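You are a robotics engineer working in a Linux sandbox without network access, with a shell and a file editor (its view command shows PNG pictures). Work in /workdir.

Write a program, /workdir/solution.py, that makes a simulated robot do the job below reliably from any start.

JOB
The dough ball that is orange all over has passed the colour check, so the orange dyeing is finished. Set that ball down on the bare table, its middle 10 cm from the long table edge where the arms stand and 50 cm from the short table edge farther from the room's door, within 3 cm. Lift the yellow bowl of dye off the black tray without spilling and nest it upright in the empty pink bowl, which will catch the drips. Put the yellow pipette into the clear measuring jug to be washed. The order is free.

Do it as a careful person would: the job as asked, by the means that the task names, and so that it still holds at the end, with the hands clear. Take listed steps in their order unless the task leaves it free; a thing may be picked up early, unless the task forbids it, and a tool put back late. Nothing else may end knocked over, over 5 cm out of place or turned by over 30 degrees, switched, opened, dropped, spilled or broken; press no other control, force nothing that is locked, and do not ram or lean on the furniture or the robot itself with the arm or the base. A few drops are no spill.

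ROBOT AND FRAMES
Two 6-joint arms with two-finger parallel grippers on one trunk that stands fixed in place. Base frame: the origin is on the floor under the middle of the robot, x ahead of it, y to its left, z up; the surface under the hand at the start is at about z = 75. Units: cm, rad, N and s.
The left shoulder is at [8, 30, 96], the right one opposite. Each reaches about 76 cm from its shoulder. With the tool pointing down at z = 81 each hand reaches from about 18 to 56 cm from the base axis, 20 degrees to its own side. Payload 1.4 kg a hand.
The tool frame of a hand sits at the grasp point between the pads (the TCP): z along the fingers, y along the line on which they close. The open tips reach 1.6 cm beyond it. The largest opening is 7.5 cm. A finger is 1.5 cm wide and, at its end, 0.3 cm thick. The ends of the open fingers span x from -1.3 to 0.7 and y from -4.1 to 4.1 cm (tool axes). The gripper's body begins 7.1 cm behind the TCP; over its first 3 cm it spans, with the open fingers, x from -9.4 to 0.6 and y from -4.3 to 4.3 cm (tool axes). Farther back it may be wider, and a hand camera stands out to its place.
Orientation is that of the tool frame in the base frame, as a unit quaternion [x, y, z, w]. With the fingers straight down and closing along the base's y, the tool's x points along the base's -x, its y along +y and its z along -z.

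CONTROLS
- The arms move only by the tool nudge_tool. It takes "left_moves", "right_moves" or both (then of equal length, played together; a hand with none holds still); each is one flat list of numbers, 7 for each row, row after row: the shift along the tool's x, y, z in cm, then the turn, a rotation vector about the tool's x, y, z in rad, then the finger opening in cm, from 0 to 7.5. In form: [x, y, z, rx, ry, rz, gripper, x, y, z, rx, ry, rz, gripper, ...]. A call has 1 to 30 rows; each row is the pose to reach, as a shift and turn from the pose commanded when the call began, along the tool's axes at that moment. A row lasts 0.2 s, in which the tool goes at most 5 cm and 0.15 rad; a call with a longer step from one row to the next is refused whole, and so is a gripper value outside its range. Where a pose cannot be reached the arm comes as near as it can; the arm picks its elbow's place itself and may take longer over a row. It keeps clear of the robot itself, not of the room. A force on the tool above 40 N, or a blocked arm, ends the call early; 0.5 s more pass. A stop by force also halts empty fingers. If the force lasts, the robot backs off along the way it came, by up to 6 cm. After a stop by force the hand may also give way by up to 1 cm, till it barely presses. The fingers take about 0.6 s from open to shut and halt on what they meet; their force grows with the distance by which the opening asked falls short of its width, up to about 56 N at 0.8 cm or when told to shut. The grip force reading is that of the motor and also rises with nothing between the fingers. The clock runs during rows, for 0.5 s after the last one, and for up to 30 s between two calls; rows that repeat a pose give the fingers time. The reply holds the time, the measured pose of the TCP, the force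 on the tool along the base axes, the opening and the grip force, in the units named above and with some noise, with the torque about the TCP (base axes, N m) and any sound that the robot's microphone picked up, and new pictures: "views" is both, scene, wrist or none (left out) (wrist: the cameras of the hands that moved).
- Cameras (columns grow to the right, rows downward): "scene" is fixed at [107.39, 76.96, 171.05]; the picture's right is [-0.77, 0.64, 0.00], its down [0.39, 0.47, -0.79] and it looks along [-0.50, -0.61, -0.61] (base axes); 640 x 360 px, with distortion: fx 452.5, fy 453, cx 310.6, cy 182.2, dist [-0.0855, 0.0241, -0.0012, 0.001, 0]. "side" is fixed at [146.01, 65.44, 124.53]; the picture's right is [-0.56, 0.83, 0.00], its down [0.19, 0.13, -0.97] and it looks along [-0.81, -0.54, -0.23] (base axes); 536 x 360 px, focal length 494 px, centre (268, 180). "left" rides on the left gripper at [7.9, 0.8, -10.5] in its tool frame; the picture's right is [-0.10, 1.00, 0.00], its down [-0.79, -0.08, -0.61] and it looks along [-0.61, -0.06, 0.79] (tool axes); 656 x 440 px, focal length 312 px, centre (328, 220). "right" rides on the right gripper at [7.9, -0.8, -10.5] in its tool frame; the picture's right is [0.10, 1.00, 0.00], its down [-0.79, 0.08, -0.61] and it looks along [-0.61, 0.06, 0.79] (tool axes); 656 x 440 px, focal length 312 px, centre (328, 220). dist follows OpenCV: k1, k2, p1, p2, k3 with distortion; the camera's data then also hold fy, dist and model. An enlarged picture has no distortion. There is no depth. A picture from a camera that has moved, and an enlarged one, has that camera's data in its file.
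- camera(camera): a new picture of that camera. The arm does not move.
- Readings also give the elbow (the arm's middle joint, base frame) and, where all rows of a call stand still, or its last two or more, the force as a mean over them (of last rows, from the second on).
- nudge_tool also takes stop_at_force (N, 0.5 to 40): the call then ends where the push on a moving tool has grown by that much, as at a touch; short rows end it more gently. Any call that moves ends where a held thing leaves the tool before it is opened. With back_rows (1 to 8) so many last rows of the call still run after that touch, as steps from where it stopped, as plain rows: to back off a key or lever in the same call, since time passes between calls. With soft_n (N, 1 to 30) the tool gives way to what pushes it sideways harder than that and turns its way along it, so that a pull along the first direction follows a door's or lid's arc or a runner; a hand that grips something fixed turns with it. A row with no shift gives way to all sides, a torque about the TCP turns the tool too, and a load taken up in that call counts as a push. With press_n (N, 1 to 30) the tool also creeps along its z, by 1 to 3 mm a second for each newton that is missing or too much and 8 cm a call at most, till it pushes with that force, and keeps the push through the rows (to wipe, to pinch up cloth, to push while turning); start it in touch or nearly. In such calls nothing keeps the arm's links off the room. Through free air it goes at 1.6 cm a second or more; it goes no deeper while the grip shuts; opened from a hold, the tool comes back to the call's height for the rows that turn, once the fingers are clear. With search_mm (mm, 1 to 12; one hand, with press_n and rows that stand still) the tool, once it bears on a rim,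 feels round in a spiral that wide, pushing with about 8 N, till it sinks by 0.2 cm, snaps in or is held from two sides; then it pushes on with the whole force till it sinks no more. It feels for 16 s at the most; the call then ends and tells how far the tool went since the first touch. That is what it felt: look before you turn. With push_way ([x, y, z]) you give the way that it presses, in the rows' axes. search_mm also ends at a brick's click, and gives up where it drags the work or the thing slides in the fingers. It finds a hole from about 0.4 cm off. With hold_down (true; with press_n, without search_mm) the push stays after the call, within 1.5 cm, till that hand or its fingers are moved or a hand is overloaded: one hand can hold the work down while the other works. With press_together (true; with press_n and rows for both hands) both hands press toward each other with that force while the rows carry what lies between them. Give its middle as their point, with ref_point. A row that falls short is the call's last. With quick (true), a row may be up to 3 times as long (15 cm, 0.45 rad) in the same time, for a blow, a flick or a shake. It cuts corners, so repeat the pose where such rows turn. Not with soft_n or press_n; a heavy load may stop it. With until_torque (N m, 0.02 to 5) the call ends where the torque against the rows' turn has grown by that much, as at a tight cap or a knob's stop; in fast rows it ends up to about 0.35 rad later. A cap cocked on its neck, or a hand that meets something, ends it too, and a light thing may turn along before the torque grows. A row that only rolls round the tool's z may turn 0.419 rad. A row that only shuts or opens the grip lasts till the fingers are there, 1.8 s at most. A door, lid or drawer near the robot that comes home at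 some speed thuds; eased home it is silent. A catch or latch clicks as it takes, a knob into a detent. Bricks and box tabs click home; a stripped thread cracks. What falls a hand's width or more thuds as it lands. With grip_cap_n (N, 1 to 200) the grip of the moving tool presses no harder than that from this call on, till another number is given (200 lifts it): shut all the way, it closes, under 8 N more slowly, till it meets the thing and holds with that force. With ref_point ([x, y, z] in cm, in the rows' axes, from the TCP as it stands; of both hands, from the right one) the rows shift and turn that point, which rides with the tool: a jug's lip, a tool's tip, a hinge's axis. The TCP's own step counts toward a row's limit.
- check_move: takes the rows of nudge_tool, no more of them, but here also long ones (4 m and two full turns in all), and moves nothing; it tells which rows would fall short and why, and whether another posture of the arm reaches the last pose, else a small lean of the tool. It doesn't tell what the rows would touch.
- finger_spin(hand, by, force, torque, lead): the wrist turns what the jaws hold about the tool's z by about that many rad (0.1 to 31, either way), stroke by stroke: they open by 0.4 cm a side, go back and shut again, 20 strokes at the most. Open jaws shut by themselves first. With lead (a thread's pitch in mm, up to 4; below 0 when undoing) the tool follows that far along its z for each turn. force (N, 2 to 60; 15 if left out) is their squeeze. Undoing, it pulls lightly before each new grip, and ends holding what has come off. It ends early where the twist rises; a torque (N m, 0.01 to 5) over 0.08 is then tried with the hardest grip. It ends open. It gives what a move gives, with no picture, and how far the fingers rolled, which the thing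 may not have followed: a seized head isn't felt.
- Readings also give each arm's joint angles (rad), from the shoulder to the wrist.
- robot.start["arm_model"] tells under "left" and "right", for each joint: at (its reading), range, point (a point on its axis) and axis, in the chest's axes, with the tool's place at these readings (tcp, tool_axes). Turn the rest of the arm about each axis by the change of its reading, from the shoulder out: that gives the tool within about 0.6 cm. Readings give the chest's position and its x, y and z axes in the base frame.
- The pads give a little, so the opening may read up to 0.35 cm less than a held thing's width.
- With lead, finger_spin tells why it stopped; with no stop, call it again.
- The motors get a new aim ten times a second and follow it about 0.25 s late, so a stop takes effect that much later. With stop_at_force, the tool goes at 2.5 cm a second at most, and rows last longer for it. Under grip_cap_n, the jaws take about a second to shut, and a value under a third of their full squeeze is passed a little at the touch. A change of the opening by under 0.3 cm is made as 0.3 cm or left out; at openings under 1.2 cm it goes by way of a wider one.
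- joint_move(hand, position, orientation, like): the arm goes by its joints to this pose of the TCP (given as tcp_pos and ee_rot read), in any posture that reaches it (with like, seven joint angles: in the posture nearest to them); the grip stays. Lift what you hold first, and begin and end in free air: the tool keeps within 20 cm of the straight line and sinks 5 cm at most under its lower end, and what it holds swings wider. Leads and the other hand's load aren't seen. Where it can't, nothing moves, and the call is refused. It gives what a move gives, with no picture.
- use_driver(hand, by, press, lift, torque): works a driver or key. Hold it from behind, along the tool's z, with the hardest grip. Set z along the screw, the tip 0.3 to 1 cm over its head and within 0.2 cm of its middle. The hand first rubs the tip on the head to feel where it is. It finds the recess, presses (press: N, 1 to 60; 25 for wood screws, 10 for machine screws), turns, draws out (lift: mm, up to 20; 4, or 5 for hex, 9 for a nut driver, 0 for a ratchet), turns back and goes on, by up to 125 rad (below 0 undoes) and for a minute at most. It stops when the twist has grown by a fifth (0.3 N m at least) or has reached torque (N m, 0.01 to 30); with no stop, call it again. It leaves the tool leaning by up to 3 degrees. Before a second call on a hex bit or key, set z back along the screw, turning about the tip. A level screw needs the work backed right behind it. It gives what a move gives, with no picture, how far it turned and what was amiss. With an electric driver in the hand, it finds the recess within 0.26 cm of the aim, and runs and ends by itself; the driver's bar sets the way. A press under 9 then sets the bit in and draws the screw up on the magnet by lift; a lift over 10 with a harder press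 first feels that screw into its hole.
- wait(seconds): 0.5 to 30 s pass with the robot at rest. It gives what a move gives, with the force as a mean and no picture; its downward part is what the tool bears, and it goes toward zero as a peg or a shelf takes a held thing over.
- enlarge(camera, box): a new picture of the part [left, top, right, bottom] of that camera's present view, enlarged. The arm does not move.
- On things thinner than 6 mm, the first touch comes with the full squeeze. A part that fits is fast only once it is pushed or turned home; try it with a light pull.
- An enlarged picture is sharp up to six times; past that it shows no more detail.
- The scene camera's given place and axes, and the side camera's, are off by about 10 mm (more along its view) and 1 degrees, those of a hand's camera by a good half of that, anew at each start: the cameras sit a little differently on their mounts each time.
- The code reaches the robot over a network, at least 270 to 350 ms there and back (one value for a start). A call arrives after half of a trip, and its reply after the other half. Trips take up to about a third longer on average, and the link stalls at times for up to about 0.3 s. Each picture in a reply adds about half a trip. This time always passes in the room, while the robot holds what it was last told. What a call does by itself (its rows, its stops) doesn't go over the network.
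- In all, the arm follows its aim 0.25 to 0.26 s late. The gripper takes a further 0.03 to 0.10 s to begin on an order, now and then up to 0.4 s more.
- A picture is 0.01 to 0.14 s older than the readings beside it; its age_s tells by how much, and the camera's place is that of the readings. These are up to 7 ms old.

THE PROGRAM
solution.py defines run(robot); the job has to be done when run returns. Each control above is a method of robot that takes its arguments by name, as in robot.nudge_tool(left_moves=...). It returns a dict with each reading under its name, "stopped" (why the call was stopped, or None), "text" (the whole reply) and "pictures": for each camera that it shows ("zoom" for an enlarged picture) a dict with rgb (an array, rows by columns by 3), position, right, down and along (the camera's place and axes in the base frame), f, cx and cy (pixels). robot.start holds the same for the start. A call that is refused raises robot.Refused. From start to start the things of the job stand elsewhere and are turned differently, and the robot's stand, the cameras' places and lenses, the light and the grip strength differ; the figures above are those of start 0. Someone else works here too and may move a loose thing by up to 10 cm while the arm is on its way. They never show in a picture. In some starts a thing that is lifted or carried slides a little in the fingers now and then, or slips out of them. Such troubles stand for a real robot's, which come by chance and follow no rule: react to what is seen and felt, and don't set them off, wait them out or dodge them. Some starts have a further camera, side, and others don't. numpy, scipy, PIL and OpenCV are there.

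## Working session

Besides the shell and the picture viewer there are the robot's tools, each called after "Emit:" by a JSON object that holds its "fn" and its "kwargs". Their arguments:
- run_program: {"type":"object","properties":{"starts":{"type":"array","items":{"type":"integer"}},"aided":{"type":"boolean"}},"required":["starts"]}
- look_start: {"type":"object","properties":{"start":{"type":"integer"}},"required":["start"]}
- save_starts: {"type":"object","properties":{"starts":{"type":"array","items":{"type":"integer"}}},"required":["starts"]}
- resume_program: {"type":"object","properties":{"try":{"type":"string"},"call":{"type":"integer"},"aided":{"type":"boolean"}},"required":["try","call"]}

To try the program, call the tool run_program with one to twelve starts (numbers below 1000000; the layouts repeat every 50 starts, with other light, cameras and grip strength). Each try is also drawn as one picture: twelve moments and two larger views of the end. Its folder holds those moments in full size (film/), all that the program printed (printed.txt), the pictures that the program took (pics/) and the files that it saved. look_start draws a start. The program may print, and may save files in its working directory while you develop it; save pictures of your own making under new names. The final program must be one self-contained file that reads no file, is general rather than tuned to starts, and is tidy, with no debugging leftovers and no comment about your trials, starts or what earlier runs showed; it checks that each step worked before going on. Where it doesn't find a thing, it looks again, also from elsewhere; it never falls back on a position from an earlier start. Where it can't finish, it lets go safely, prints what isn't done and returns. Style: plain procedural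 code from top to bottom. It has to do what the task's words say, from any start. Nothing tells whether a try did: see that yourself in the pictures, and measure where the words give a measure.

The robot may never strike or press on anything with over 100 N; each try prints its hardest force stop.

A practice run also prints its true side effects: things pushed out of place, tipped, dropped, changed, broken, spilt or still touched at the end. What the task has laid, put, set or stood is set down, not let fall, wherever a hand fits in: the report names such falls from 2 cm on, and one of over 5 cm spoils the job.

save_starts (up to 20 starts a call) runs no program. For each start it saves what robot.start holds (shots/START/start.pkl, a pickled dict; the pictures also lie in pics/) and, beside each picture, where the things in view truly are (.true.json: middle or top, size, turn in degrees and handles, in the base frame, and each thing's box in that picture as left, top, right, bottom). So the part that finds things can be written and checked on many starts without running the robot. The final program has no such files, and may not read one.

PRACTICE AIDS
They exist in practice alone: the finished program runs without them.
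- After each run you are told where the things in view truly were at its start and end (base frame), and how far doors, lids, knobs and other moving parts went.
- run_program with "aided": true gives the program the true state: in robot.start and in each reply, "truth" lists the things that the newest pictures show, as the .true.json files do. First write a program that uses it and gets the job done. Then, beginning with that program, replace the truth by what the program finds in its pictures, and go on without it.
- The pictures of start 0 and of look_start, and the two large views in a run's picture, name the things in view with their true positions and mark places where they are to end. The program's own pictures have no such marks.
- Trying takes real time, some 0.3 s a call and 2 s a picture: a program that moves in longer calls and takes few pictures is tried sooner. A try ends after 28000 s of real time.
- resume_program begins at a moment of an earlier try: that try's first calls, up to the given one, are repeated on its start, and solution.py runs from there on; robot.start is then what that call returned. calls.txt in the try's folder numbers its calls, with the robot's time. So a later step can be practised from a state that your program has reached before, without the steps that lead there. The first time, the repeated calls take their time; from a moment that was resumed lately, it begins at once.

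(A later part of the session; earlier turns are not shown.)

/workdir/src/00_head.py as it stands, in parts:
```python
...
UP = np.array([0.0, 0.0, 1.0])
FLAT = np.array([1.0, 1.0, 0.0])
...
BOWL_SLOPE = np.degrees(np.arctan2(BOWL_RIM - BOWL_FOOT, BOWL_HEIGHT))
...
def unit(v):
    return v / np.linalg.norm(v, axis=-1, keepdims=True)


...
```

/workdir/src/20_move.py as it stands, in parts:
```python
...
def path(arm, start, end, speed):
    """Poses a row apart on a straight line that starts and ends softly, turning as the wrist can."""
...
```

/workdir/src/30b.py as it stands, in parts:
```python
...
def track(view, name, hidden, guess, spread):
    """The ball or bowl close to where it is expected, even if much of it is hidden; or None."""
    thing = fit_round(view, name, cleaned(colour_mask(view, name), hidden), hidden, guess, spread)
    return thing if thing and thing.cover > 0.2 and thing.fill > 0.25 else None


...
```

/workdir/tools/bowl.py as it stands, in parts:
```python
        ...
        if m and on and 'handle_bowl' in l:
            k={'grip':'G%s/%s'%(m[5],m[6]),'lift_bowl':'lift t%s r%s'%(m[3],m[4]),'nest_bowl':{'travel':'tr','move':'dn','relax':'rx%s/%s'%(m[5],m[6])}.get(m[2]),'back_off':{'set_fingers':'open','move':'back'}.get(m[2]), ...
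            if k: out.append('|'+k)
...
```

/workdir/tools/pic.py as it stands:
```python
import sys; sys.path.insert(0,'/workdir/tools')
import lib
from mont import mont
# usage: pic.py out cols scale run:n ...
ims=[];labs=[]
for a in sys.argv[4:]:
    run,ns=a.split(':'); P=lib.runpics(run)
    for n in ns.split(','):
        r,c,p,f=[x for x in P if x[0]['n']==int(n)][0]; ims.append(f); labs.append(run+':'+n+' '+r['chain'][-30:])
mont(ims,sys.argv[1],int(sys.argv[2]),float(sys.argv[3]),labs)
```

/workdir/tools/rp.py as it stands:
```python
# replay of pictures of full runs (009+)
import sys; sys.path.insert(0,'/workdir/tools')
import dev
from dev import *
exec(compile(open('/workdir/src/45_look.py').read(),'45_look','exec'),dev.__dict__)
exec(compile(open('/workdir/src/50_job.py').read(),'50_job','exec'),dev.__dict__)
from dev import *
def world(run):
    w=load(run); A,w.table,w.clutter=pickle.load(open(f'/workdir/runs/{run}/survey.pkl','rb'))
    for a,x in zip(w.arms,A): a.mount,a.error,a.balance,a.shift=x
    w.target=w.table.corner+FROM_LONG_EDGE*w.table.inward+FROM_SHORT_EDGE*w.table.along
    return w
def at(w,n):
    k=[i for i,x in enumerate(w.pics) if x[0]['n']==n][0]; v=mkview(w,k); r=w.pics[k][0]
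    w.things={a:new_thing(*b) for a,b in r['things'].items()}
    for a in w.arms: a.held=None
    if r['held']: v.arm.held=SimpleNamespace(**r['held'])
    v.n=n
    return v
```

Emit:
{"fn": "run_program", "kwargs": {"starts": [34,6,7,25,18,20,21,23,24,27,28,29], "aided": true}}

```text
start 34: the program ran to its end; ended at 515 s after 185 calls; force stops 0; side effects: none; picture: runs/015_start34/film.png
truly, at the start (base frame, cm): all-orange dough ball middle [68.0, 25.0, 77.7], turned 90.0 degrees; craft table middle [107.0, 25.0, 37.5], turned 90.0 degrees; plastic bowl middle [71.0, 14.0, 78.0], turned 90.0 degrees; plastic bowl middle [50.5, 35.3, 77.7], turned 62.0 degrees; yellow pipette middle [51.6, 7.4, 75.5], turned -108.0 degrees; measuring jug middle [70.5, -15.0, 82.2], turned 0.0 degrees; scrap of dried leaf middle [55.8, 23.2, 75.2], turned 90.0 degrees; steel mixing bowl middle [62.0, -49.0, 80.2], turned 90.0 degrees; yellow pipette bulb middle [50.3, 2.1, 75.7], slid to -0.0 (shut 0.0, open 0.6); orange-dotted dough ball middle [75.5, 27.0, 77.4], turned 90.0 degrees; orange-flecked dough ball middle [77.5, 18.2, 77.4], turned 90.0 degrees; split dough ball middle [82.1, 33.1, 77.4], turned 90.0 degrees; kitchen scale middle [82.0, -29.5, 75.9], turned 94.0 degrees; blue-patched dough ball middle [82.2, 19.9, 77.5], turned 90.0 degrees
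truly, at the end (base frame, cm): all-orange dough ball middle [55.9, -17.2, 77.4], turned 60.0 degrees; craft table middle [107.0, 25.0, 37.5], turned 90.0 degrees; plastic bowl middle [51.2, 35.2, 79.3], turned 93.0 degrees; plastic bowl middle [51.2, 35.2, 77.7], turned 73.0 degrees; yellow pipette middle [68.0, -14.5, 80.7], turned 5.0 degrees; measuring jug middle [70.5, -15.0, 82.2], turned 0.0 degrees; steel mixing bowl middle [62.0, -49.0, 80.2], turned 90.0 degrees; scrap of dried leaf middle [55.8, 23.2, 75.2], turned 90.0 degrees; dark dried chickpea middle [55.1, 12.9, 75.4], turned 90.0 degrees; dye bottle middle [52.5, 72.0, 80.8], turned 98.0 degrees
truly, parts that move: yellow pipette bulb slides from 0 (shut) to 6 (open) mm: -0 at the start, -0 to -0 on the way, -0 at the end; kitchen scale tare button slides from 0 (shut) to 2 (open) mm: -0 at the start, -0 to -0 on the way, -0 at the end; red-stained pipette bulb slides from 0 (shut) to 6 (open) mm: -0 at the start, -0 to -0 on the way, -0 at the end
All three steps are done.

start 6: the program ran to its end; ended at 452 s after 156 calls; force stops 0; side effects: none; picture: runs/015_start6/film.png
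truly, at the start (base frame, cm): all-orange dough ball middle [68.0, 20.0, 77.7], turned 90.0 degrees; craft table middle [107.0, 20.0, 37.5], turned 90.0 degrees; plastic bowl middle [71.0, 9.0, 78.0], turned 90.0 degrees; plastic bowl middle [50.8, 32.9, 77.7], turned 112.0 degrees; yellow pipette middle [50.3, 3.6, 75.5], turned 88.0 degrees; measuring jug middle [70.5, -20.0, 82.2], turned 0.0 degrees; scrap of dried leaf middle [55.8, 18.2, 75.2], turned 90.0 degrees; yellow pipette bulb middle [50.1, 9.0, 75.7], slid to -0.0 (shut 0.0, open 0.6); dark dried chickpea middle [55.1, 7.9, 75.4], turned 90.0 degrees; steel mixing bowl middle [62.0, -54.0, 80.2], turned 90.0 degrees; dark dried chickpea middle [64.4, -4.1, 75.4], turned 90.0 degrees; orange-dotted dough ball middle [75.5, 22.0, 77.4], turned 90.0 degrees; dye bottle middle [52.5, 67.0, 80.8], turned 98.0 degrees; orange-flecked dough ball middle [77.5, 13.2, 77.4], turned 90.0 degrees; split dough ball middle [82.1, 28.1, 77.4], turned 90.0 degrees; kitchen scale middle [82.0, -34.5, 75.9], turned 94.0 degrees
truly, at the end (base frame, cm): all-orange dough ball middle [55.1, -22.0, 77.4], turned 60.0 degrees; craft table middle [107.0, 20.0, 37.5], turned 90.0 degrees; plastic bowl middle [51.5, 32.8, 79.3], turned 91.0 degrees; plastic bowl middle [51.5, 32.8, 77.7], turned 111.0 degrees; yellow pipette middle [71.9, -19.2, 82.5], turned -170.0 degrees; measuring jug middle [70.5, -20.0, 82.2], turned 0.0 degrees; lid middle [52.5, 67.0, 86.1], turned 98.0 degrees; steel mixing bowl middle [62.0, -54.0, 80.2], turned 90.0 degrees; dye bottle middle [52.5, 67.0, 80.8], turned 98.0 degrees; scrap of dried leaf middle [55.8, 18.2, 75.2], turned 90.0 degrees; lid middle [53.7, 73.8, 86.1], turned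 80.0 degrees
truly, parts that move: yellow pipette bulb slides from 0 (shut) to 6 (open) mm: -0 at the start, -0 to -0 on the way, -0 at the end; kitchen scale tare button slides from 0 (shut) to 2 (open) mm: -0 at the start, -0 to -0 on the way, -0 at the end; red-stained pipette bulb slides from 0 (shut) to 6 (open) mm: -0 at the start, -0 to -0 on the way, -0 at the end
All three steps are done.

start 7: the program ran to its end; ended at 437 s after 153 calls; force stops 0; side effects: pink bowl was pushed out of place; picture: runs/015_start7/film.png
truly, at the start (base frame, cm): all-orange dough ball middle [68.0, 20.0, 77.7], turned 90.0 degrees; craft table middle [107.0, 20.0, 37.5], turned 90.0 degrees; plastic bowl middle [71.0, 9.0, 78.0], turned 90.0 degrees; plastic bowl middle [51.1, 36.1, 77.7], turned 87.0 degrees; yellow pipette middle [53.3, -3.6, 75.5], turned -88.0 degrees; measuring jug middle [70.5, -20.0, 82.2], turned 0.0 degrees; scrap of dried leaf middle [55.8, 18.2, 75.2], turned 90.0 degrees; dark dried chickpea middle [56.3, 9.8, 75.3], turned 90.0 degrees; dark dried chickpea middle [55.1, 7.9, 75.4], turned 90.0 degrees; steel mixing bowl middle [62.0, -54.0, 80.2], turned 90.0 degrees; orange-dotted dough ball middle [75.5, 22.0, 77.4], turned 90.0 degrees; lid middle [52.5, 67.0, 86.1], turned 98.0 degrees; dye bottle middle [52.5, 67.0, 80.8], turned 98.0 degrees; orange-flecked dough ball middle [77.5, 13.2, 77.4], turned 90.0 degrees; split dough ball middle [82.1, 28.1, 77.4], turned 90.0 degrees; kitchen scale middle [82.0, -34.5, 75.9], turned 94.0 degrees
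truly, at the end (base frame, cm): all-orange dough ball middle [56.0, -21.6, 77.4], turned 76.0 degrees; craft table middle [107.0, 20.0, 37.5], turned 90.0 degrees; plastic bowl middle [52.4, 36.2, 79.6], turned 89.0 degrees; plastic bowl middle [52.4, 36.2, 77.7], turned 118.0 degrees; yellow pipette middle [71.7, -19.4, 82.4], turned -172.0 degrees; measuring jug middle [70.5, -20.0, 82.2], turned 0.0 degrees; lid middle [52.5, 67.0, 86.1], turned 98.0 degrees; steel mixing bowl middle [62.0, -54.0, 80.2], turned 90.0 degrees; dye bottle middle [52.5, 67.0, 80.8], turned 98.0 degrees; scrap of dried leaf middle [55.8, 18.2, 75.2], turned 90.0 degrees
truly, parts that move: yellow pipette bulb slides from 0 (shut) to 6 (open) mm: -0 at the start, -0 to -0 on the way, -0 at the end; kitchen scale tare button slides from 0 (shut) to 2 (open) mm: -0 at the start, -0 to -0 on the way, -0 at the end
All three steps are done.

start 25: the program ran to its end; ended at 412 s after 143 calls; force stops 0; side effects: none; picture: runs/015_start25/film.png
truly, at the start (base frame, cm): all-orange dough ball middle [68.0, 25.0, 77.7], turned 90.0 degrees; craft table middle [107.0, 25.0, 37.5], turned 90.0 degrees; plastic bowl middle [71.0, 14.0, 78.0], turned 90.0 degrees; plastic bowl middle [50.3, 34.5, 77.7], turned 113.0 degrees; yellow pipette middle [48.9, 3.2, 75.5], turned 134.0 degrees; measuring jug middle [70.5, -15.0, 82.2], turned 0.0 degrees; scrap of dried leaf middle [55.8, 23.2, 75.2], turned 90.0 degrees; yellow pipette bulb middle [44.9, 6.8, 75.7], slid to -0.0 (shut 0.0, open 0.6); steel mixing bowl middle [62.0, -49.0, 80.2], turned 90.0 degrees; orange-dotted dough ball middle [75.5, 27.0, 77.4], turned 90.0 degrees; dark dried chickpea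 middle [64.4, 0.9, 75.4], turned 90.0 degrees; orange-flecked dough ball middle [77.5, 18.2, 77.4], turned 90.0 degrees; lid middle [52.5, 72.0, 86.1], turned 98.0 degrees; split dough ball middle [82.1, 33.1, 77.4], turned 90.0 degrees; kitchen scale middle [82.0, -29.5, 75.9], turned 94.0 degrees; dye bottle middle [52.5, 72.0, 80.8], turned 98.0 degrees
truly, at the end (base frame, cm): all-orange dough ball middle [55.4, -16.7, 77.4], turned 45.0 degrees; craft table middle [107.0, 25.0, 37.5], turned 90.0 degrees; plastic bowl middle [50.6, 34.3, 79.3], turned 108.0 degrees; plastic bowl middle [50.6, 34.3, 77.7], turned 108.0 degrees; yellow pipette middle [72.5, -13.8, 82.7], turned -169.0 degrees; measuring jug middle [70.5, -15.0, 82.2], turned 0.0 degrees; steel mixing bowl middle [62.0, -49.0, 80.2], turned 90.0 degrees; scrap of dried leaf middle [55.8, 23.2, 75.2], turned 90.0 degrees; lid middle [52.5, 72.0, 86.1], turned 98.0 degrees; dark dried chickpea middle [55.1, 12.9, 75.4], turned 90.0 degrees; dye bottle middle [52.5, 72.0, 80.8], turned 98.0 degrees
truly, parts that move: yellow pipette bulb slides from 0 (shut) to 6 (open) mm: -0 at the start, -0 to -0 on the way, -0 at the end; kitchen scale tare button slides from 0 (shut) to 2 (open) mm: -0 at the start, -0 to -0 on the way, -0 at the end
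All three steps are done.

start 18: the program ran to its end; ended at 475 s after 164 calls; force stops 0; side effects: none; picture: runs/015_start18/film.png
truly, at the start (base frame, cm): all-orange dough ball middle [68.0, 20.0, 77.7], turned 90.0 degrees; craft table middle [107.0, 20.0, 37.5], turned 90.0 degrees; plastic bowl middle [71.0, 9.0, 78.0], turned 90.0 degrees; plastic bowl middle [51.8, 26.4, 77.7], turned 83.0 degrees; yellow pipette middle [50.5, 10.7, 75.5], turned -77.0 degrees; measuring jug middle [70.5, -20.0, 82.2], turned 0.0 degrees; scrap of dried leaf middle [55.8, 18.2, 75.2], turned 90.0 degrees; dark dried chickpea middle [56.3, 9.8, 75.3], turned 90.0 degrees; dark dried chickpea middle [55.1, 7.9, 75.4], turned 90.0 degrees; yellow pipette bulb middle [52.1, 5.5, 75.7], slid to -0.0 (shut 0.0, open 0.6); steel mixing bowl middle [62.0, -54.0, 80.2], turned 90.0 degrees; dark dried chickpea middle [64.4, -4.1, 75.4], turned 90.0 degrees; orange-dotted dough ball middle [75.5, 22.0, 77.4], turned 90.0 degrees; lid middle [52.5, 67.0, 86.1], turned 98.0 degrees; dye bottle middle [52.5, 67.0, 80.8], turned 98.0 degrees; orange-flecked dough ball middle [77.5, 13.2, 77.4], turned 90.0 degrees
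truly, at the end (base frame, cm): all-orange dough ball middle [55.7, -21.8, 77.4], turned 60.0 degrees; craft table middle [107.0, 20.0, 37.5], turned 90.0 degrees; plastic bowl middle [52.1, 26.0, 79.6], turned 84.0 degrees; plastic bowl middle [52.1, 26.0, 77.7], turned 95.0 degrees; yellow pipette middle [72.5, -19.4, 82.6], turned 177.0 degrees; measuring jug middle [70.5, -20.0, 82.2], turned 0.0 degrees; lid middle [52.5, 67.0, 86.1], turned 98.0 degrees; steel mixing bowl middle [62.0, -54.0, 80.2], turned 90.0 degrees; dye bottle middle [52.5, 67.0, 80.8], turned 98.0 degrees; scrap of dried leaf middle [55.8, 18.2, 75.2], turned 90.0 degrees; lid middle [53.7, 73.8, 86.1], turned 80.0 degrees
truly, parts that move: yellow pipette bulb slides from 0 (shut) to 6 (open) mm: -0 at the start, -0 to -0 on the way, -0 at the end; kitchen scale tare button slides from 0 (shut) to 2 (open) mm: -0 at the start, -0 to -0 on the way, -0 at the end; red-stained pipette bulb slides from 0 (shut) to 6 (open) mm: -0 at the start, -0 to -0 on the way, -0 at the end
All three steps are done.

start 20: the program ran to its end; ended at 347 s after 120 calls; force stops 0; side effects: none; picture: runs/015_start20/film.png
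truly, at the start (base frame, cm): all-orange dough ball middle [63.0, 20.0, 77.7], turned 90.0 degrees; craft table middle [102.0, 20.0, 37.5], turned 90.0 degrees; plastic bowl middle [66.0, 9.0, 78.0], turned 90.0 degrees; plastic bowl middle [45.4, 25.4, 77.7], turned 94.0 degrees; yellow pipette middle [44.1, 2.4, 75.5], turned 110.0 degrees; measuring jug middle [65.5, -20.0, 82.2], turned 0.0 degrees; scrap of dried leaf middle [50.8, 18.2, 75.2], turned 90.0 degrees; yellow pipette bulb middle [41.9, 7.4, 75.7], slid to -0.0 (shut 0.0, open 0.6); dark dried chickpea middle [51.3, 9.8, 75.3], turned 90.0 degrees; dark dried chickpea middle [50.1, 7.9, 75.4], turned 90.0 degrees; steel mixing bowl middle [57.0, -54.0, 80.2], turned 90.0 degrees; orange-dotted dough ball middle [70.5, 22.0, 77.4], turned 90.0 degrees; dark dried chickpea middle [59.4, -4.1, 75.4], turned 90.0 degrees; lid middle [47.5, 67.0, 86.1], turned 98.0 degrees; orange-flecked dough ball middle [72.5, 13.2, 77.4], turned 90.0 degrees; dye bottle middle [47.5, 67.0, 80.8], turned 98.0 degrees
truly, at the end (base frame, cm): all-orange dough ball middle [51.0, -21.6, 77.4], turned 29.0 degrees; craft table middle [102.0, 20.0, 37.5], turned 90.0 degrees; plastic bowl middle [45.4, 25.5, 79.5], turned 88.0 degrees; plastic bowl middle [45.4, 25.5, 77.7], turned 93.0 degrees; yellow pipette middle [65.4, -19.6, 81.8], turned -174.0 degrees; measuring jug middle [65.5, -20.0, 82.2], turned 0.0 degrees; lid middle [47.5, 67.0, 86.1], turned 98.0 degrees; steel mixing bowl middle [57.0, -54.0, 80.2], turned 90.0 degrees; scrap of dried leaf middle [50.8, 18.2, 75.2], turned 90.0 degrees; dye bottle middle [47.5, 67.0, 80.8], turned 98.0 degrees; lid middle [48.7, 73.8, 86.1], turned 80.0 degrees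; dark dried chickpea middle [50.1, 7.9, 75.4], turned 90.0 degrees; dye bottle middle [48.7, 73.8, 80.8], turned 80.0 degrees
truly, parts that move: yellow pipette bulb slides from 0 (shut) to 6 (open) mm: -0 at the start, -0 to -0 on the way, -0 at the end; kitchen scale tare button slides from 0 (shut) to 2 (open) mm: -0 at the start, -0 to -0 on the way, -0 at the end
All three steps are done.

start 21: the program ran to its end; ended at 398 s after 138 calls; force stops 0; side effects: none; picture: runs/015_start21/film.png
truly, at the start (base frame, cm): all-orange dough ball middle [63.0, 25.0, 77.7], turned 90.0 degrees; craft table middle [102.0, 25.0, 37.5], turned 90.0 degrees; plastic bowl middle [66.0, 14.0, 78.0], turned 90.0 degrees; plastic bowl middle [46.0, 41.0, 77.7], turned 107.0 degrees; yellow pipette middle [45.9, 1.5, 75.5], turned 178.0 degrees; measuring jug middle [65.5, -15.0, 82.2], turned 0.0 degrees; scrap of dried leaf middle [50.8, 23.2, 75.2], turned 90.0 degrees; dark dried chickpea middle [50.1, 12.9, 75.4], turned 90.0 degrees; steel mixing bowl middle [57.0, -49.0, 80.2], turned 90.0 degrees; orange-dotted dough ball middle [70.5, 27.0, 77.4], turned 90.0 degrees; orange-flecked dough ball middle [72.5, 18.2, 77.4], turned 90.0 degrees; dark dried chickpea middle [59.4, 0.9, 75.4], turned 90.0 degrees; kitchen scale middle [77.0, -29.5, 75.9], turned 94.0 degrees; split dough ball middle [77.1, 33.1, 77.4], turned 90.0 degrees; blue-patched dough ball middle [77.2, 19.9, 77.5], turned 90.0 degrees; dried chickpea middle [76.1, 16.2, 75.6], turned 90.0 degrees
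truly, at the end (base frame, cm): all-orange dough ball middle [50.2, -17.0, 77.4], turned 60.0 degrees; craft table middle [102.0, 25.0, 37.5], turned 90.0 degrees; plastic bowl middle [46.8, 40.3, 79.3], turned 79.0 degrees; plastic bowl middle [46.8, 40.3, 77.7], turned 99.0 degrees; yellow pipette middle [66.2, -14.1, 82.2], turned -161.0 degrees; measuring jug middle [65.5, -15.0, 82.2], turned 0.0 degrees; steel mixing bowl middle [57.0, -49.0, 80.2], turned 90.0 degrees; scrap of dried leaf middle [50.8, 23.2, 75.2], turned 90.0 degrees; lid middle [47.5, 72.0, 86.1], turned 98.0 degrees; dark dried chickpea middle [51.3, 14.8, 75.3], turned 90.0 degrees; dark dried chickpea middle [50.1, 12.9, 75.4], turned 90.0 degrees; dye bottle middle [47.5, 72.0, 80.8], turned 98.0 degrees
truly, parts that move: yellow pipette bulb slides from 0 (shut) to 6 (open) mm: -0 at the start, -0 to -0 on the way, -0 at the end; kitchen scale tare button slides from 0 (shut) to 2 (open) mm: -0 at the start, -0 to -0 on the way, -0 at the end
All three steps are done.

start 23: the program ran to its end; ended at 396 s after 138 calls; force stops 0; side effects: none; picture: runs/015_start23/film.png
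truly, at the start (base frame, cm): all-orange dough ball middle [63.0, 20.0, 77.7], turned 90.0 degrees; craft table middle [102.0, 20.0, 37.5], turned 90.0 degrees; plastic bowl middle [66.0, 9.0, 78.0], turned 90.0 degrees; plastic bowl middle [45.8, 35.0, 77.7], turned 22.0 degrees; yellow pipette middle [42.5, -7.3, 75.5], turned -110.0 degrees; measuring jug middle [65.5, -20.0, 82.2], turned 0.0 degrees; yellow pipette bulb middle [41.0, -12.5, 75.7], slid to -0.0 (shut 0.0, open 0.6); dark dried chickpea middle [51.3, 9.8, 75.3], turned 90.0 degrees; dark dried chickpea middle [50.1, 7.9, 75.4], turned 90.0 degrees; steel mixing bowl middle [57.0, -54.0, 80.2], turned 90.0 degrees; orange-dotted dough ball middle [70.5, 22.0, 77.4], turned 90.0 degrees; dark dried chickpea middle [59.4, -4.1, 75.4], turned 90.0 degrees; lid middle [47.5, 67.0, 86.1], turned 98.0 degrees; orange-flecked dough ball middle [72.5, 13.2, 77.4], turned 90.0 degrees; dye bottle middle [47.5, 67.0, 80.8], turned 98.0 degrees; split dough ball middle [77.1, 28.1, 77.4], turned 90.0 degrees
truly, at the end (base frame, cm): all-orange dough ball middle [50.7, -21.8, 77.4], turned 45.0 degrees; craft table middle [102.0, 20.0, 37.5], turned 90.0 degrees; plastic bowl middle [45.9, 34.8, 79.9], turned 112.0 degrees; plastic bowl middle [45.9, 34.8, 77.7], turned 22.0 degrees; yellow pipette middle [65.6, -19.0, 82.0], turned -161.0 degrees; measuring jug middle [65.5, -20.0, 82.2], turned 0.0 degrees; lid middle [47.5, 67.0, 86.1], turned 98.0 degrees; steel mixing bowl middle [57.0, -54.0, 80.2], turned 90.0 degrees; scrap of dried leaf middle [50.8, 18.2, 75.2], turned 90.0 degrees; dye bottle middle [47.5, 67.0, 80.8], turned 98.0 degrees; dark dried chickpea middle [50.1, 7.9, 75.4],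 turned 90.0 degrees; dye bottle middle [48.7, 73.8, 80.8], turned 80.0 degrees
truly, parts that move: yellow pipette bulb slides from 0 (shut) to 6 (open) mm: -0 at the start, -0 to -0 on the way, -0 at the end; kitchen scale tare button slides from 0 (shut) to 2 (open) mm: -0 at the start, -0 to -0 on the way, -0 at the end
All three steps are done.

start 24: the program ran to its end; ended at 392 s after 136 calls; force stops 0; side effects: none; picture: runs/015_start24/film.png
truly, at the start (base frame, cm): all-orange dough ball middle [63.0, 15.0, 77.7], turned 90.0 degrees; craft table middle [102.0, 15.0, 37.5], turned 90.0 degrees; plastic bowl middle [66.0, 4.0, 78.0], turned 90.0 degrees; plastic bowl middle [45.9, 23.0, 77.7], turned -10.0 degrees; yellow pipette middle [43.1, -7.2, 75.5], turned 104.0 degrees; measuring jug middle [65.5, -25.0, 82.2], turned 0.0 degrees; scrap of dried leaf middle [50.8, 13.2, 75.2], turned 90.0 degrees; dark dried chickpea middle [51.3, 4.8, 75.3], turned 90.0 degrees; yellow pipette bulb middle [41.5, -2.0, 75.7], slid to -0.0 (shut 0.0, open 0.6); dark dried chickpea middle [59.4, -9.1, 75.4], turned 90.0 degrees; dark dried chickpea middle [50.1, 2.9, 75.4], turned 90.0 degrees; lid middle [47.5, 62.0, 86.1], turned 98.0 degrees; dye bottle middle [47.5, 62.0, 80.8], turned 98.0 degrees; steel mixing bowl middle [57.0, -59.0, 80.2], turned 90.0 degrees; orange-dotted dough ball middle [70.5, 17.0, 77.4], turned 90.0 degrees; split dough ball middle [77.1, 23.1, 77.4], turned 90.0 degrees
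truly, at the end (base frame, cm): all-orange dough ball middle [50.2, -27.0, 77.4], turned 60.0 degrees; craft table middle [102.0, 15.0, 37.5], turned 90.0 degrees; plastic bowl middle [46.2, 22.9, 79.3], turned 88.0 degrees; plastic bowl middle [46.2, 22.9, 77.7], turned -12.0 degrees; yellow pipette middle [65.2, -24.8, 81.7], turned -180.0 degrees; measuring jug middle [65.5, -25.0, 82.2], turned 0.0 degrees; lid middle [47.5, 62.0, 86.1], turned 98.0 degrees; dye bottle middle [47.5, 62.0, 80.8], turned 98.0 degrees; lid middle [48.7, 68.8, 86.1], turned 80.0 degrees; steel mixing bowl middle [57.0, -59.0, 80.2], turned 90.0 degrees; dye bottle middle [48.7, 68.8, 80.8], turned 80.0 degrees; scrap of dried leaf middle [50.8, 13.2, 75.2], turned 90.0 degrees; lid middle [47.5, 75.6, 86.1], turned 93.0 degrees
truly, parts that move: yellow pipette bulb slides from 0 (shut) to 6 (open) mm: -0 at the start, -0 to -0 on the way, -0 at the end; red-stained pipette bulb slides from 0 (shut) to 6 (open) mm: -0 at the start, -0 to -0 on the way, -0 at the end; kitchen scale tare button slides from 0 (shut) to 2 (open) mm: -0 at the start, -0 to -0 on the way, -0 at the end
All three steps are done.

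start 27: the program ran to its end; ended at 422 s after 150 calls; force stops 0; side effects: none; picture: runs/015_start27/film.png
truly, at the start (base frame, cm): all-orange dough ball middle [58.0, 15.0, 77.7], turned 90.0 degrees; craft table middle [97.0, 15.0, 37.5], turned 90.0 degrees; plastic bowl middle [61.0, 4.0, 78.0], turned 90.0 degrees; plastic bowl middle [40.1, 32.2, 77.7], turned -80.0 degrees; yellow pipette middle [45.3, -14.9, 75.5], turned 102.0 degrees; measuring jug middle [60.5, -25.0, 82.2], turned 0.0 degrees; scrap of dried leaf middle [45.8, 13.2, 75.2], turned 90.0 degrees; yellow pipette bulb middle [43.8, -9.7, 75.7], slid to -0.0 (shut 0.0, open 0.6); dark dried chickpea middle [54.4, -9.1, 75.4], turned 90.0 degrees; dark dried chickpea middle [46.3, 4.8, 75.3], turned 90.0 degrees; dark dried chickpea middle [45.1, 2.9, 75.4], turned 90.0 degrees; orange-dotted dough ball middle [65.5, 17.0, 77.4], turned 90.0 degrees; lid middle [42.5, 62.0, 86.1], turned 98.0 degrees; steel mixing bowl middle [52.0, -59.0, 80.2], turned 90.0 degrees; dye bottle middle [42.5, 62.0, 80.8], turned 98.0 degrees; split dough ball middle [72.1, 23.1, 77.4], turned 90.0 degrees
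truly, at the end (base frame, cm): all-orange dough ball middle [45.3, -26.9, 77.5], turned 42.0 degrees; craft table middle [97.0, 15.0, 37.5], turned 90.0 degrees; plastic bowl middle [40.2, 32.2, 79.5], turned 115.0 degrees; plastic bowl middle [40.2, 32.2, 77.7], turned -81.0 degrees; yellow pipette middle [61.6, -24.0, 81.9], turned -180.0 degrees; measuring jug middle [61.3, -24.1, 82.2], turned 0.0 degrees; lid middle [42.5, 62.0, 86.1], turned 98.0 degrees; dye bottle middle [42.5, 62.0, 80.8], turned 98.0 degrees; steel mixing bowl middle [52.0, -59.0, 80.2], turned 90.0 degrees; lid middle [43.7, 68.8, 86.1], turned 80.0 degrees; dye bottle middle [43.7, 68.8, 80.8], turned 80.0 degrees; scrap of dried leaf middle [45.8, 13.2, 75.2], turned 90.0 degrees; dye bottle middle [42.5, 75.6, 80.8], turned 93.0 degrees; plastic bowl middle [58.5, 65.0, 77.7], turned 90.0 degrees; dark dried chickpea middle [46.3, 4.8, 75.3], turned 90.0 degrees; dark dried chickpea middle [54.4, -9.1, 75.4], turned 90.0 degrees
truly, parts that move: yellow pipette bulb slides from 0 (shut) to 6 (open) mm: -0 at the start, -0 to -0 on the way, -0 at the end; kitchen scale tare button slides from 0 (shut) to 2 (open) mm: -0 at the start, -0 to -0 on the way, -0 at the end
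A move was cut short: stopped in row 23 (right hand): the held thing left the tool; the commanded pose is now the measured one
All three steps are done.

start 28: the program ran to its end; ended at 440 s after 158 calls; force stops 0; side effects: none; picture: runs/015_start28/film.png
truly, at the start (base frame, cm): all-orange dough ball middle [63.0, 20.0, 77.7], turned 90.0 degrees; craft table middle [102.0, 20.0, 37.5], turned 90.0 degrees; plastic bowl middle [66.0, 9.0, 78.0], turned 90.0 degrees; plastic bowl middle [45.6, 33.9, 77.7], turned 111.0 degrees; yellow pipette middle [44.8, -5.3, 75.5], turned -87.0 degrees; measuring jug middle [65.5, -20.0, 82.2], turned 0.0 degrees; scrap of dried leaf middle [50.8, 18.2, 75.2], turned 90.0 degrees; yellow pipette bulb middle [45.5, -10.6, 75.7], slid to -0.0 (shut 0.0, open 0.6); dark dried chickpea middle [51.3, 9.8, 75.3], turned 90.0 degrees; dark dried chickpea middle [50.1, 7.9, 75.4], turned 90.0 degrees; steel mixing bowl middle [57.0, -54.0, 80.2], turned 90.0 degrees; orange-dotted dough ball middle [70.5, 22.0, 77.4], turned 90.0 degrees; dark dried chickpea middle [59.4, -4.1, 75.4], turned 90.0 degrees; lid middle [47.5, 67.0, 86.1], turned 98.0 degrees; dye bottle middle [47.5, 67.0, 80.8], turned 98.0 degrees; orange-flecked dough ball middle [72.5, 13.2, 77.4], turned 90.0 degrees
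truly, at the end (base frame, cm): all-orange dough ball middle [50.8, -21.9, 77.4], turned 61.0 degrees; craft table middle [102.0, 20.0, 37.5], turned 90.0 degrees; plastic bowl middle [45.5, 33.8, 79.6], turned 80.0 degrees; plastic bowl middle [45.5, 33.8, 77.7], turned 111.0 degrees; yellow pipette middle [65.8, -19.5, 82.0], turned -170.0 degrees; measuring jug middle [65.5, -20.0, 82.2], turned 0.0 degrees; lid middle [47.5, 67.0, 86.1], turned 98.0 degrees; steel mixing bowl middle [57.0, -54.0, 80.2], turned 90.0 degrees; scrap of dried leaf middle [50.8, 18.2, 75.2], turned 90.0 degrees; dye bottle middle [47.5, 67.0, 80.8], turned 98.0 degrees; lid middle [48.7, 73.8, 86.1], turned 80.0 degrees; dark dried chickpea middle [50.1, 7.9, 75.4], turned 90.0 degrees; dye bottle middle [48.7, 73.8, 80.8], turned 80.0 degrees
truly, parts that move: yellow pipette bulb slides from 0 (shut) to 6 (open) mm: -0 at the start, -0 to -0 on the way, -0 at the end; kitchen scale tare button slides from 0 (shut) to 2 (open) mm: -0 at the start, -0 to -0 on the way, -0 at the end
A move was cut short: stopped in row 6 (left hand): the held thing left the tool; the commanded pose is now the measured one
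Not done: the yellow bowl slipped out of the fingers, so dye may be spilled.

start 29: the program ran to its end; ended at 340 s after 117 calls; force stops 0; side effects: none; picture: runs/015_start29/film.png
truly, at the start (base frame, cm): all-orange dough ball middle [58.0, 25.0, 77.7], turned 90.0 degrees; craft table middle [97.0, 25.0, 37.5], turned 90.0 degrees; plastic bowl middle [61.0, 14.0, 78.0], turned 90.0 degrees; plastic bowl middle [40.7, 36.3, 77.7], turned 9.0 degrees; yellow pipette middle [37.3, -8.3, 75.5], turned 88.0 degrees; measuring jug middle [60.5, -15.0, 82.2], turned 0.0 degrees; scrap of dried leaf middle [45.8, 23.2, 75.2], turned 90.0 degrees; dark dried chickpea middle [46.3, 14.8, 75.3], turned 90.0 degrees; dark dried chickpea middle [45.1, 12.9, 75.4], turned 90.0 degrees; steel mixing bowl middle [52.0, -49.0, 80.2], turned 90.0 degrees; orange-dotted dough ball middle [65.5, 27.0, 77.4], turned 90.0 degrees; orange-flecked dough ball middle [67.5, 18.2, 77.4], turned 90.0 degrees; split dough ball middle [72.1, 33.1, 77.4], turned 90.0 degrees; kitchen scale middle [72.0, -29.5, 75.9], turned 94.0 degrees; dark dried chickpea middle [54.4, 0.9, 75.4], turned 90.0 degrees; blue-patched dough ball middle [72.2, 19.9, 77.5], turned 90.0 degrees
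truly, at the end (base frame, cm): all-orange dough ball middle [45.9, -16.9, 77.4], turned 89.0 degrees; craft table middle [97.0, 25.0, 37.5], turned 90.0 degrees; plastic bowl middle [40.9, 36.6, 79.3], turned 92.0 degrees; plastic bowl middle [40.9, 36.6, 77.7], turned 12.0 degrees; yellow pipette middle [60.1, -14.3, 81.7], turned -163.0 degrees; measuring jug middle [60.5, -15.0, 82.2], turned 0.0 degrees; steel mixing bowl middle [52.0, -49.0, 80.2], turned 90.0 degrees; scrap of dried leaf middle [45.8, 23.2, 75.2], turned 90.0 degrees; dark dried chickpea middle [46.3, 14.8, 75.3], turned 90.0 degrees; lid middle [42.5, 72.0, 86.1], turned 98.0 degrees; dark dried chickpea middle [45.1, 12.9, 75.4], turned 90.0 degrees; dye bottle middle [42.5, 72.0, 80.8], turned 98.0 degrees; orange-dotted dough ball middle [65.5, 27.0, 77.4], turned 90.0 degrees
truly, parts that move: yellow pipette bulb slides from 0 (shut) to 6 (open) mm: -0 at the start, -0 to -0 on the way, -0 at the end; kitchen scale tare button slides from 0 (shut) to 2 (open) mm: -0 at the start, -0 to -0 on the way, -0 at the end
All three steps are done.
```

```bash
cd /workdir; python3 tools/summ.py 015; sed -i "s/k={'grip':'G%s\/%s'%(m\[5\],m\[6\])/k={'grip':'G%s'%m[5] if float(m[6])>5 else None/; s/'relax':'rx%s\/%s'%(m\[5\],m\[6\])/'set_fingers':'soft%s\/%s'%(m[5],m[6])/" tools/bowl.py; python3 tools/bowl.py 015
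```

```text
015_start18 target[0.3 0.3] wash:- rela:r4.19 wash:r ball:l-0.76 ball:r1.68 bowl:l1.27 | err jug0.6 yel0.4 pin0.3 bal0.5 pip0.6 | settle 0.49 tilt 6.0 pink moved [ 0.3 -0.4] yz 79.6
015_start20 target[0.4 0.3] wash:r ball:l0.15 bowl:l1.61 | err jug0.9 yel0.3 pin0.1 bal0.4 pip0.5 | settle 0.30 tilt 1.0 pink moved [0. 0.] yz 79.5
015_start21 target[0.2 0. ] wash:- rela:l5.41 wash:r ball:l0.81 bowl:l1.61 | err jug2.2 yel0.3 pin0.3 bal0.4 pip0.6 | settle 0.26 tilt 2.0 pink moved [ 0.8 -0.7] yz 79.3
015_start23 target[0.4 0.1] wash:- rela:r5.4 wash:r ball:l0.49 bowl:l1.57 | err jug0.5 yel0.4 pin0.2 bal0.4 pip0.5 | settle 0.79 tilt 4.0 pink moved [0. 0.] yz 80.1
015_start24 target[ 0.2 -0. ] wash:r ball:l-0.47 ball:r1.7 bowl:l1.49 | err jug0.6 yel0.5 pin0.5 bal0.5 pip0.4 | settle 0.28 tilt 3.0 pink moved [ 0.3 -0.1] yz 79.3
015_start25 target[0.3 0.2] wash:- rela:l5.37 wash:r ball:l0.29 bowl:l1.54 | err jug0.4 yel0.5 pin0.3 bal0.4 pip0.5 | settle 0.29 tilt 6.0 pink moved [ 0.3 -0.2] yz 79.3
015_start27 target[ 0.2 -0.2] wash:r ball:l0.18 ball:r1.73 STOP(ball>set_down>travel) ball:r1.76 bowl:l1.92 | err jug1.0 yel0.4 pin0.4 bal0.4 pip0.2 | settle 0.29 tilt 2.0 pink moved [0. 0.] yz 79.7
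015_start28 target[0.3 0.1] wash:- rela:r5.44 wash:r ball:l0.55 bowl:l1.73 STOP(bowl>nest_bowl>travel) bowl:l1.65 | err jug0.8 yel0.6 pin0.3 bal0.6 pip0.4 | settle 0.30 tilt 7.0 pink moved [0. 0.] yz 79.6
015_start29 target[ 0.2 -0. ] wash:r ball:l0.94 bowl:l1.97 | err jug0.6 yel0.5 pin0.2 bal0.6 pip0.5 | settle 0.27 tilt 2.0 pink moved [0.2 0.3] yz 79.3
015_start34 target[0.2 0.2] wash:- rela:l5.3 wash:r not-in-jug no-pipette no-pipette no-pipette no-pipette no-pipette no-pipette no-pipette no-pipette no-pipette no-pipette ball:l0.55 bowl:l1.48 not-in-jug no-pipette no-pipette no-pipette no-pipette no-pipette no-pipette no-pipette no-pipette no-pipette no-pipette | err jug0.8 yel0.2 pin0.2 bal0.3 pip0.6 | settle 0.36 tilt 11.0 pink moved [ 0.7 -0.1] yz 79.3
015_start6 target[0.2 0. ] wash:- rela:l5.29 wash:r ball:l-0.31 ball:r1.7 bowl:l1.3 | err jug0.5 yel0.2 pin0.2 bal0.3 pip0.5 | settle 0.29 tilt 3.0 pink moved [ 0.7 -0.1] yz 79.3
015_start7 target[0.6 0.4] wash:- rela:r5.08 wash:r ball:l-0.08 ball:r1.67 bowl:l1.27 | err jug0.7 yel0.6 pin0.6 bal0.5 pip1.1 | settle 0.30 tilt 12.0 pink moved [1.3 0.1] yz 79.6
015_18 Y(0.4 z78.0) |G0.4 Y(0.4 z78.4 t6) |lift t39 r-41 Y(0.8 z79.1 t4) |tr Y(- z85.7 t2) |tr Y(- z86.1 t2) Y(0.2 z86.3 t3) Y(0.1 z85.9 t3) |tr Y(0.6 z85.2 t2) |dn Y(0.2 z81.5 t3) |dn Y(0.1 z81.0 t1) |soft0.49/7.7 Y(0.1 z80.6 t5) |open Y(0.2 z79.6) P(0.5 y+12 z77.7) |back |up
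015_20 |G0.43 Y(0.4 z78.1 t1) |lift t34 r-58 Y(0.9 z78.6 t1) |tr Y(- z86.1 t1) |tr Y(- z86.1 t1) Y(0.2 z85.7 t1) |dn Y(0.0 z81.8 t1) |dn Y(0.3 z81.1 t1) |soft0.49/7.4 |open Y(0.1 z79.5) |back |up
015_21 |G0.34 |lift t31 r-59 Y(0.9 z79.0 t1) |tr Y(- z85.1 t2) |tr Y(- z86.5 t2) Y(0.4 z85.7 t1) |dn Y(0.3 z81.7 t1) |dn Y(0.2 z80.7 t2) |soft0.42/7.9 |open Y(0.9 y-9 z79.3) P(1.1 y-8 z77.7) |back |up
015_23 |G0.43 |lift t17 r102 Y(0.7 z79.4) |tr Y(- y+14 z85.8 t2) |tr Y(- y+11 z86.5 t4) Y(0.5 z85.7 t3) |dn Y(0.1 z82.1 t4) |dn Y(0.4 z80.1 t4) |soft0.43/7.1 |open |back |up
015_24 |G0.44 |lift t41 r-61 Y(1.0 y-4 z78.6 t2) |tr Y(- z85.5 t1) |tr Y(- z86.1 t1) Y(0.3 z85.4 t1) Y(0.5 z85.8 t2) |dn Y(0.4 z81.5 t1) |dn Y(0.2 z80.6 t3) |soft0.52/8.0 |open Y(0.0 z79.3) P(0.3 z77.7) |back |up
015_25 |G0.63 Y(0.3 y-4 z78.1 t2) |lift t25 r112 Y(0.7 z78.8 t1) |tr Y(- y+12 z85.7 t1) |tr Y(- y+7 z86.2) Y(0.7 z85.6 t1) |tr Y(1.1 z86.1 t2) Y(0.1 z85.8 t1) |dn Y(0.4 z81.9 t1) |dn Y(0.4 z80.2 t3) |soft0.69/5.4 Y(0.2 z80.0 t6) |open Y(0.2 z79.3) P(0.4 y-5 z77.7) |back |up
015_27 |G0.45 Y(0.3 z78.1 t1) |lift t18 r99 Y(0.4 z79.4 t1) |tr Y(- y+16 z84.6 t1) |tr Y(- y+11 z86.0 t2) Y(0.3 z85.1 t1) Y(0.4 z84.9 t1) |dn Y(0.5 z82.1 t1) |dn Y(0.4 z79.7 t2) |soft0.39/8.9 |open |back |up
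015_28 |G0.41 |lift t28 r-59 Y(0.7 y-8 z78.6 t1) |tr Y(0.5 z78.0) |G0.37 Y(0.3 z78.4 t7) |lift t25 r-56 Y(0.5 z79.5 t5) |tr Y(- z84.8 t3) |tr Y(- z85.9 t3) Y(0.2 z85.5 t3) Y(0.2 z85.0 t3) |dn Y(0.2 z82.0 t3) |dn Y(0.2 z80.3 t3) |soft0.41/6.8 Y(0.0 z80.0 t4) |open Y(0.1 z79.6) |back |up
015_29 |G0.44 |lift t20 r-51 Y(0.3 z80.0 t1) |tr Y(- z86.0 t1) |tr Y(- z86.4 t2) Y(0.4 z85.8 t2) |dn Y(0.1 z82.2 t2) |dn Y(0.2 z80.6 t1) |soft0.56/7.1 |open Y(0.4 z79.3) P(0.4 z77.7) |back |up
015_34 |G0.38 Y(0.2 z78.2 t3) |lift t43 r-43 Y(0.8 z79.0 t1) |tr Y(- z85.0 t4) |tr Y(- z86.0 t6) Y(0.5 z85.8 t6) |dn Y(0.5 z81.4 t6) |dn Y(0.1 z80.7 t6) |soft0.44/6.7 Y(0.4 z80.5 t11) P(0.7 y+13 z77.7) |open Y(0.2 z79.3) |back |up
015_6 |G0.38 |lift t41 r-44 Y(1.0 z78.3 t1) |tr Y(- z85.3 t1) |tr Y(- z86.4 t1) Y(0.5 z86.0 t2) |tr Y(0.9 z85.4 t1) |dn Y(0.1 z81.5 t1) |dn Y(0.1 z80.4 t3) P(0.3 z77.7) |soft0.45/7.1 |open Y(0.1 z79.3) P(0.4 z77.7) |back |up
015_7 |G0.36 Y(0.3 y-4 z78.4 t5) |lift t43 r-46 Y(0.7 z78.8 t3) |tr Y(- z84.7 t3) |tr Y(- z85.9 t5) Y(0.3 z85.5 t6) |dn Y(0.4 z81.4 t5) |dn Y(0.8 z80.9 t7) P(1.1 y+18 z78.2 t1) |soft0.4/5.7 Y(0.5 z80.8 t12) P(0.4 y+12 z77.9 t2) |open Y(0.3 z79.6) P(0.2 z77.7) |back |up
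```

```bash
cd /workdir; cat > /tmp/t.py <<'E'
import sys,glob; sys.path.insert(0,'/workdir/tools')
from rp import *
for d in sorted(glob.glob('/workdir/runs/01[35]_*')):
    run=d.split('/')[-1]; w=world(run); o=[]
    for r in w.pics:
        if r[0]['chain'].endswith('look_past_bowl'):
            view=at(w,r[0]['n']); held=view.arm.held
            T=[t for t in r[0]['truth'] if t['name']=='plastic bowl' and t['size'][0]>11.75 and t['centre'][1]<55][0]
            u=track(view,"yellow",view.hidden,view.tcp+view.frame@held.middle,(0.6,0.6,6.0))
            if not u: o.append('none'); continue
            inw=unit(np.sign(view.frame[2,1])*view.frame[:,1]*FLAT); side=np.cross(UP,inw)
            ex=np.degrees(np.arcsin(abs(view.frame[2,1])))-BOWL_SLOPE
            o.append('#%d ex%+.0f up%+.1f sd%+.1f |%.1f| T%s c%.2f e%s'%(r[0]['n'],ex,-np.degrees(u.axis@inw),np.degrees(u.axis@side),np.degrees(np.arccos(u.axis[2])),T.get('tilt'),u.cover,(u.middle+2.75*u.axis-T['centre']).round(1)))
    print(run[:3],run[9:],' | '.join(o))
E
python3 /tmp/t.py; python3 tools/pic.py out/a.png 2 1.0 $(for s in 7 34 23 21; do echo 015_start$s:$(grep "camera left .*nest_bowl>look_past" runs/015_start$s/log.txt | tail -1 | cut -d' ' -f1); done)
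```

```text
013 14 #113 ex-0 up+3.2 sd-0.1 |3.2| T1 c0.67 e[-0.1 -0.3 -0. ] | #117 ex+1 up+2.1 sd+0.1 |2.1| T2 c0.72 e[-0. -0.  0.]
013 15 #98 ex-1 up+0.8 sd+0.2 |0.9| T1 c0.78 e[0.3 0.  0.2] | #102 ex-0 up-0.4 sd+0.4 |0.5| T1 c0.78 e[ 0.2  0.1 -0.1]
013 17 #110 ex-2 up+1.7 sd-0.9 |1.9| T1 c0.50 e[-0.1 -0.5 -0.3] | #114 ex-0 up-2.8 sd+2.6 |3.8| T3 c0.50 e[-0.3 -0.2  0.3]
013 18 #131 ex+3 up+4.5 sd-1.2 |4.7| T2 c0.33 e[ 0.3 -0.1  0.2] | #135 ex+4 up-0.4 sd+1.6 |1.6| T5 c0.50 e[-0.3 -0.   0.6] | #137 ex+4 up-0.7 sd+2.0 |2.1| T5 c0.50 e[-0.3 -0.   0.6]
013 19 #115 ex-1 up+3.1 sd-0.5 |3.2| T1 c0.67 e[-0.  -0.4 -0.1] | #119 ex+0 up+3.1 sd-1.4 |3.4| T2 c0.67 e[ 0.1 -0.1 -0.4]
013 22 #110 ex-2 up+2.0 sd-1.5 |2.5| T1 c0.33 e[ 0.2 -0.3 -0. ] | #115 ex-0 up-2.2 sd+1.2 |2.5| T4 c0.44 e[-0.2 -0.3  0.1]
013 25 #121 ex-1 up-0.2 sd+1.8 |1.8| T1 c0.67 e[ 0.5 -0.1  0.1] | #125 ex+0 up+0.5 sd+0.1 |0.5| T1 c0.72 e[ 0.3  0.1 -0.2]
013 30 #119 ex-1 up+2.6 sd-0.7 |2.7| T0 c0.33 e[ 0.3 -0.3  0.3] | #123 ex+0 up-1.4 sd+2.3 |2.6| T3 c0.44 e[-0.2  0.1  0.3] | #125 ex+0 up-1.8 sd+2.8 |3.4| T3 c0.39 e[-0.3  0.   0.4]
013 34 #115 ex-2 up+2.8 sd-0.4 |2.8| T0 c0.39 e[ 0.2 -0.1  0.2] | #119 ex+0 up-1.1 sd+0.5 |1.2| T5 c0.44 e[-0.4 -0.2  0.4]
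013 5 #128 ex-1 up+2.7 sd+0.7 |2.8| T2 c0.33 e[-0.1 -0.5 -0.2] | #132 ex+0 up-3.6 sd+3.2 |4.8| T1 c0.39 e[-0.3 -0.3  0.4]
013 6 #133 ex-2 up+3.5 sd-1.1 |3.7| T1 c0.39 e[-0.  -0.3 -0.1] | #137 ex+0 up-1.4 sd+1.8 |2.3| T4 c0.44 e[-0.3 -0.1  0.2]
013 7 #132 ex+3 up+5.1 sd-0.7 |5.2| T2 c0.33 e[-0.  -0.2  0. ] | #136 ex+5 up-0.2 sd+1.0 |1.0| T6 c0.50 e[-0.7  0.   0.8]
015 18 #138 ex+2 up+6.7 sd-0.6 |6.7| T4 c0.33 e[ 0.2 -0.2  0.3] | #143 ex+0 up-2.3 sd+1.9 |2.9| T3 c0.44 e[-0.2 -0.2  0.5] | #145 ex-0 up-2.3 sd+3.2 |3.9| T2 c0.44 e[-0.1 -0.1  0.4]
015 20 #97 ex-2 up+1.4 sd-0.3 |1.4| T1 c0.33 e[-0.1 -0.1 -0. ] | #101 ex-0 up-3.9 sd+3.4 |5.2| T1 c0.50 e[-0.2 -0.1  0.4]
015 21 #115 ex-2 up-3.6 sd+2.0 |4.1| T1 c0.44 e[-0.1 -0.2  0.5] | #119 ex+0 up-3.5 sd+2.6 |4.4| T1 c0.50 e[-0.3 -0.1  0.4]
015 23 #114 ex-1 up+1.9 sd+4.0 |4.4| T0 c0.67 e[ 0.4 -0.   0. ] | #118 ex-0 up+0.4 sd-2.5 |2.5| T3 c0.78 e[ 0.3 -0.  -0.2]
015 24 #112 ex-2 up+0.8 sd-0.6 |1.0| T2 c0.33 e[-0.  -0.3  0.4] | #117 ex-0 up-4.0 sd+3.1 |5.0| T2 c0.39 e[-0.3 -0.2  0.2]
015 25 #116 ex-1 up-0.2 sd+0.7 |0.7| T1 c0.72 e[ 0.6 -0.1  0.3] | #120 ex-0 up-0.1 sd-1.0 |1.0| T1 c0.72 e[ 0.4  0.1 -0. ] | #123 ex+0 up+0.4 sd-1.0 |1.1| T1 c0.67 e[ 0.4  0.2 -0.1]
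015 27 #125 ex-1 up+0.9 sd-0.7 |1.2| T1 c0.72 e[ 0.1 -0.3  0.4] | #130 ex+0 up-0.3 sd+0.5 |0.5| T1 c0.83 e[ 0.2 -0.  -0.2]
015 28 #114 ex-0 up-0.1 sd-0.8 |0.8| T1 c0.67 e[-0.2 -0.5 -0.1] | #134 ex+3 up+6.9 sd+0.2 |6.9| T5 c0.67 e[-0.1 -0.5 -0.1] | #139 ex-0 up+2.1 sd+1.4 |2.6| T3 c0.72 e[ 0.1 -0.1 -0.1]
015 29 #94 ex+0 up+3.7 sd+0.2 |3.7| T1 c0.72 e[-0.2 -0.3 -0.2] | #98 ex+0 up+1.9 sd+0.2 |1.9| T2 c0.72 e[ 0.  -0.1 -0.2]
015 34 #140 ex-1 up+2.0 sd-0.8 |2.2| T1 c0.28 e[ 0.1 -0.1  0.4] | #144 ex+0 up-1.4 sd-1.5 |2.0| T6 c0.39 e[-0.5 -0.2  0.5]
015 6 #131 ex-2 up+0.9 sd-0.5 |1.0| T1 c0.33 e[ 0.  -0.2  0. ] | #135 ex+0 up-3.3 sd+2.8 |4.3| T2 c0.50 e[-0.3 -0.2  0.3] | #137 ex+0 up-3.5 sd+3.3 |4.8| T1 c0.44 e[-0.4 -0.1  0.4]
015 7 #130 ex+3 up+5.1 sd-1.9 |5.5| T3 c0.33 e[ 0.2 -0.   0.1] | #134 ex+0 up-3.4 sd+0.9 |3.5| T6 c0.44 e[-0.7  0.   0.7]
```

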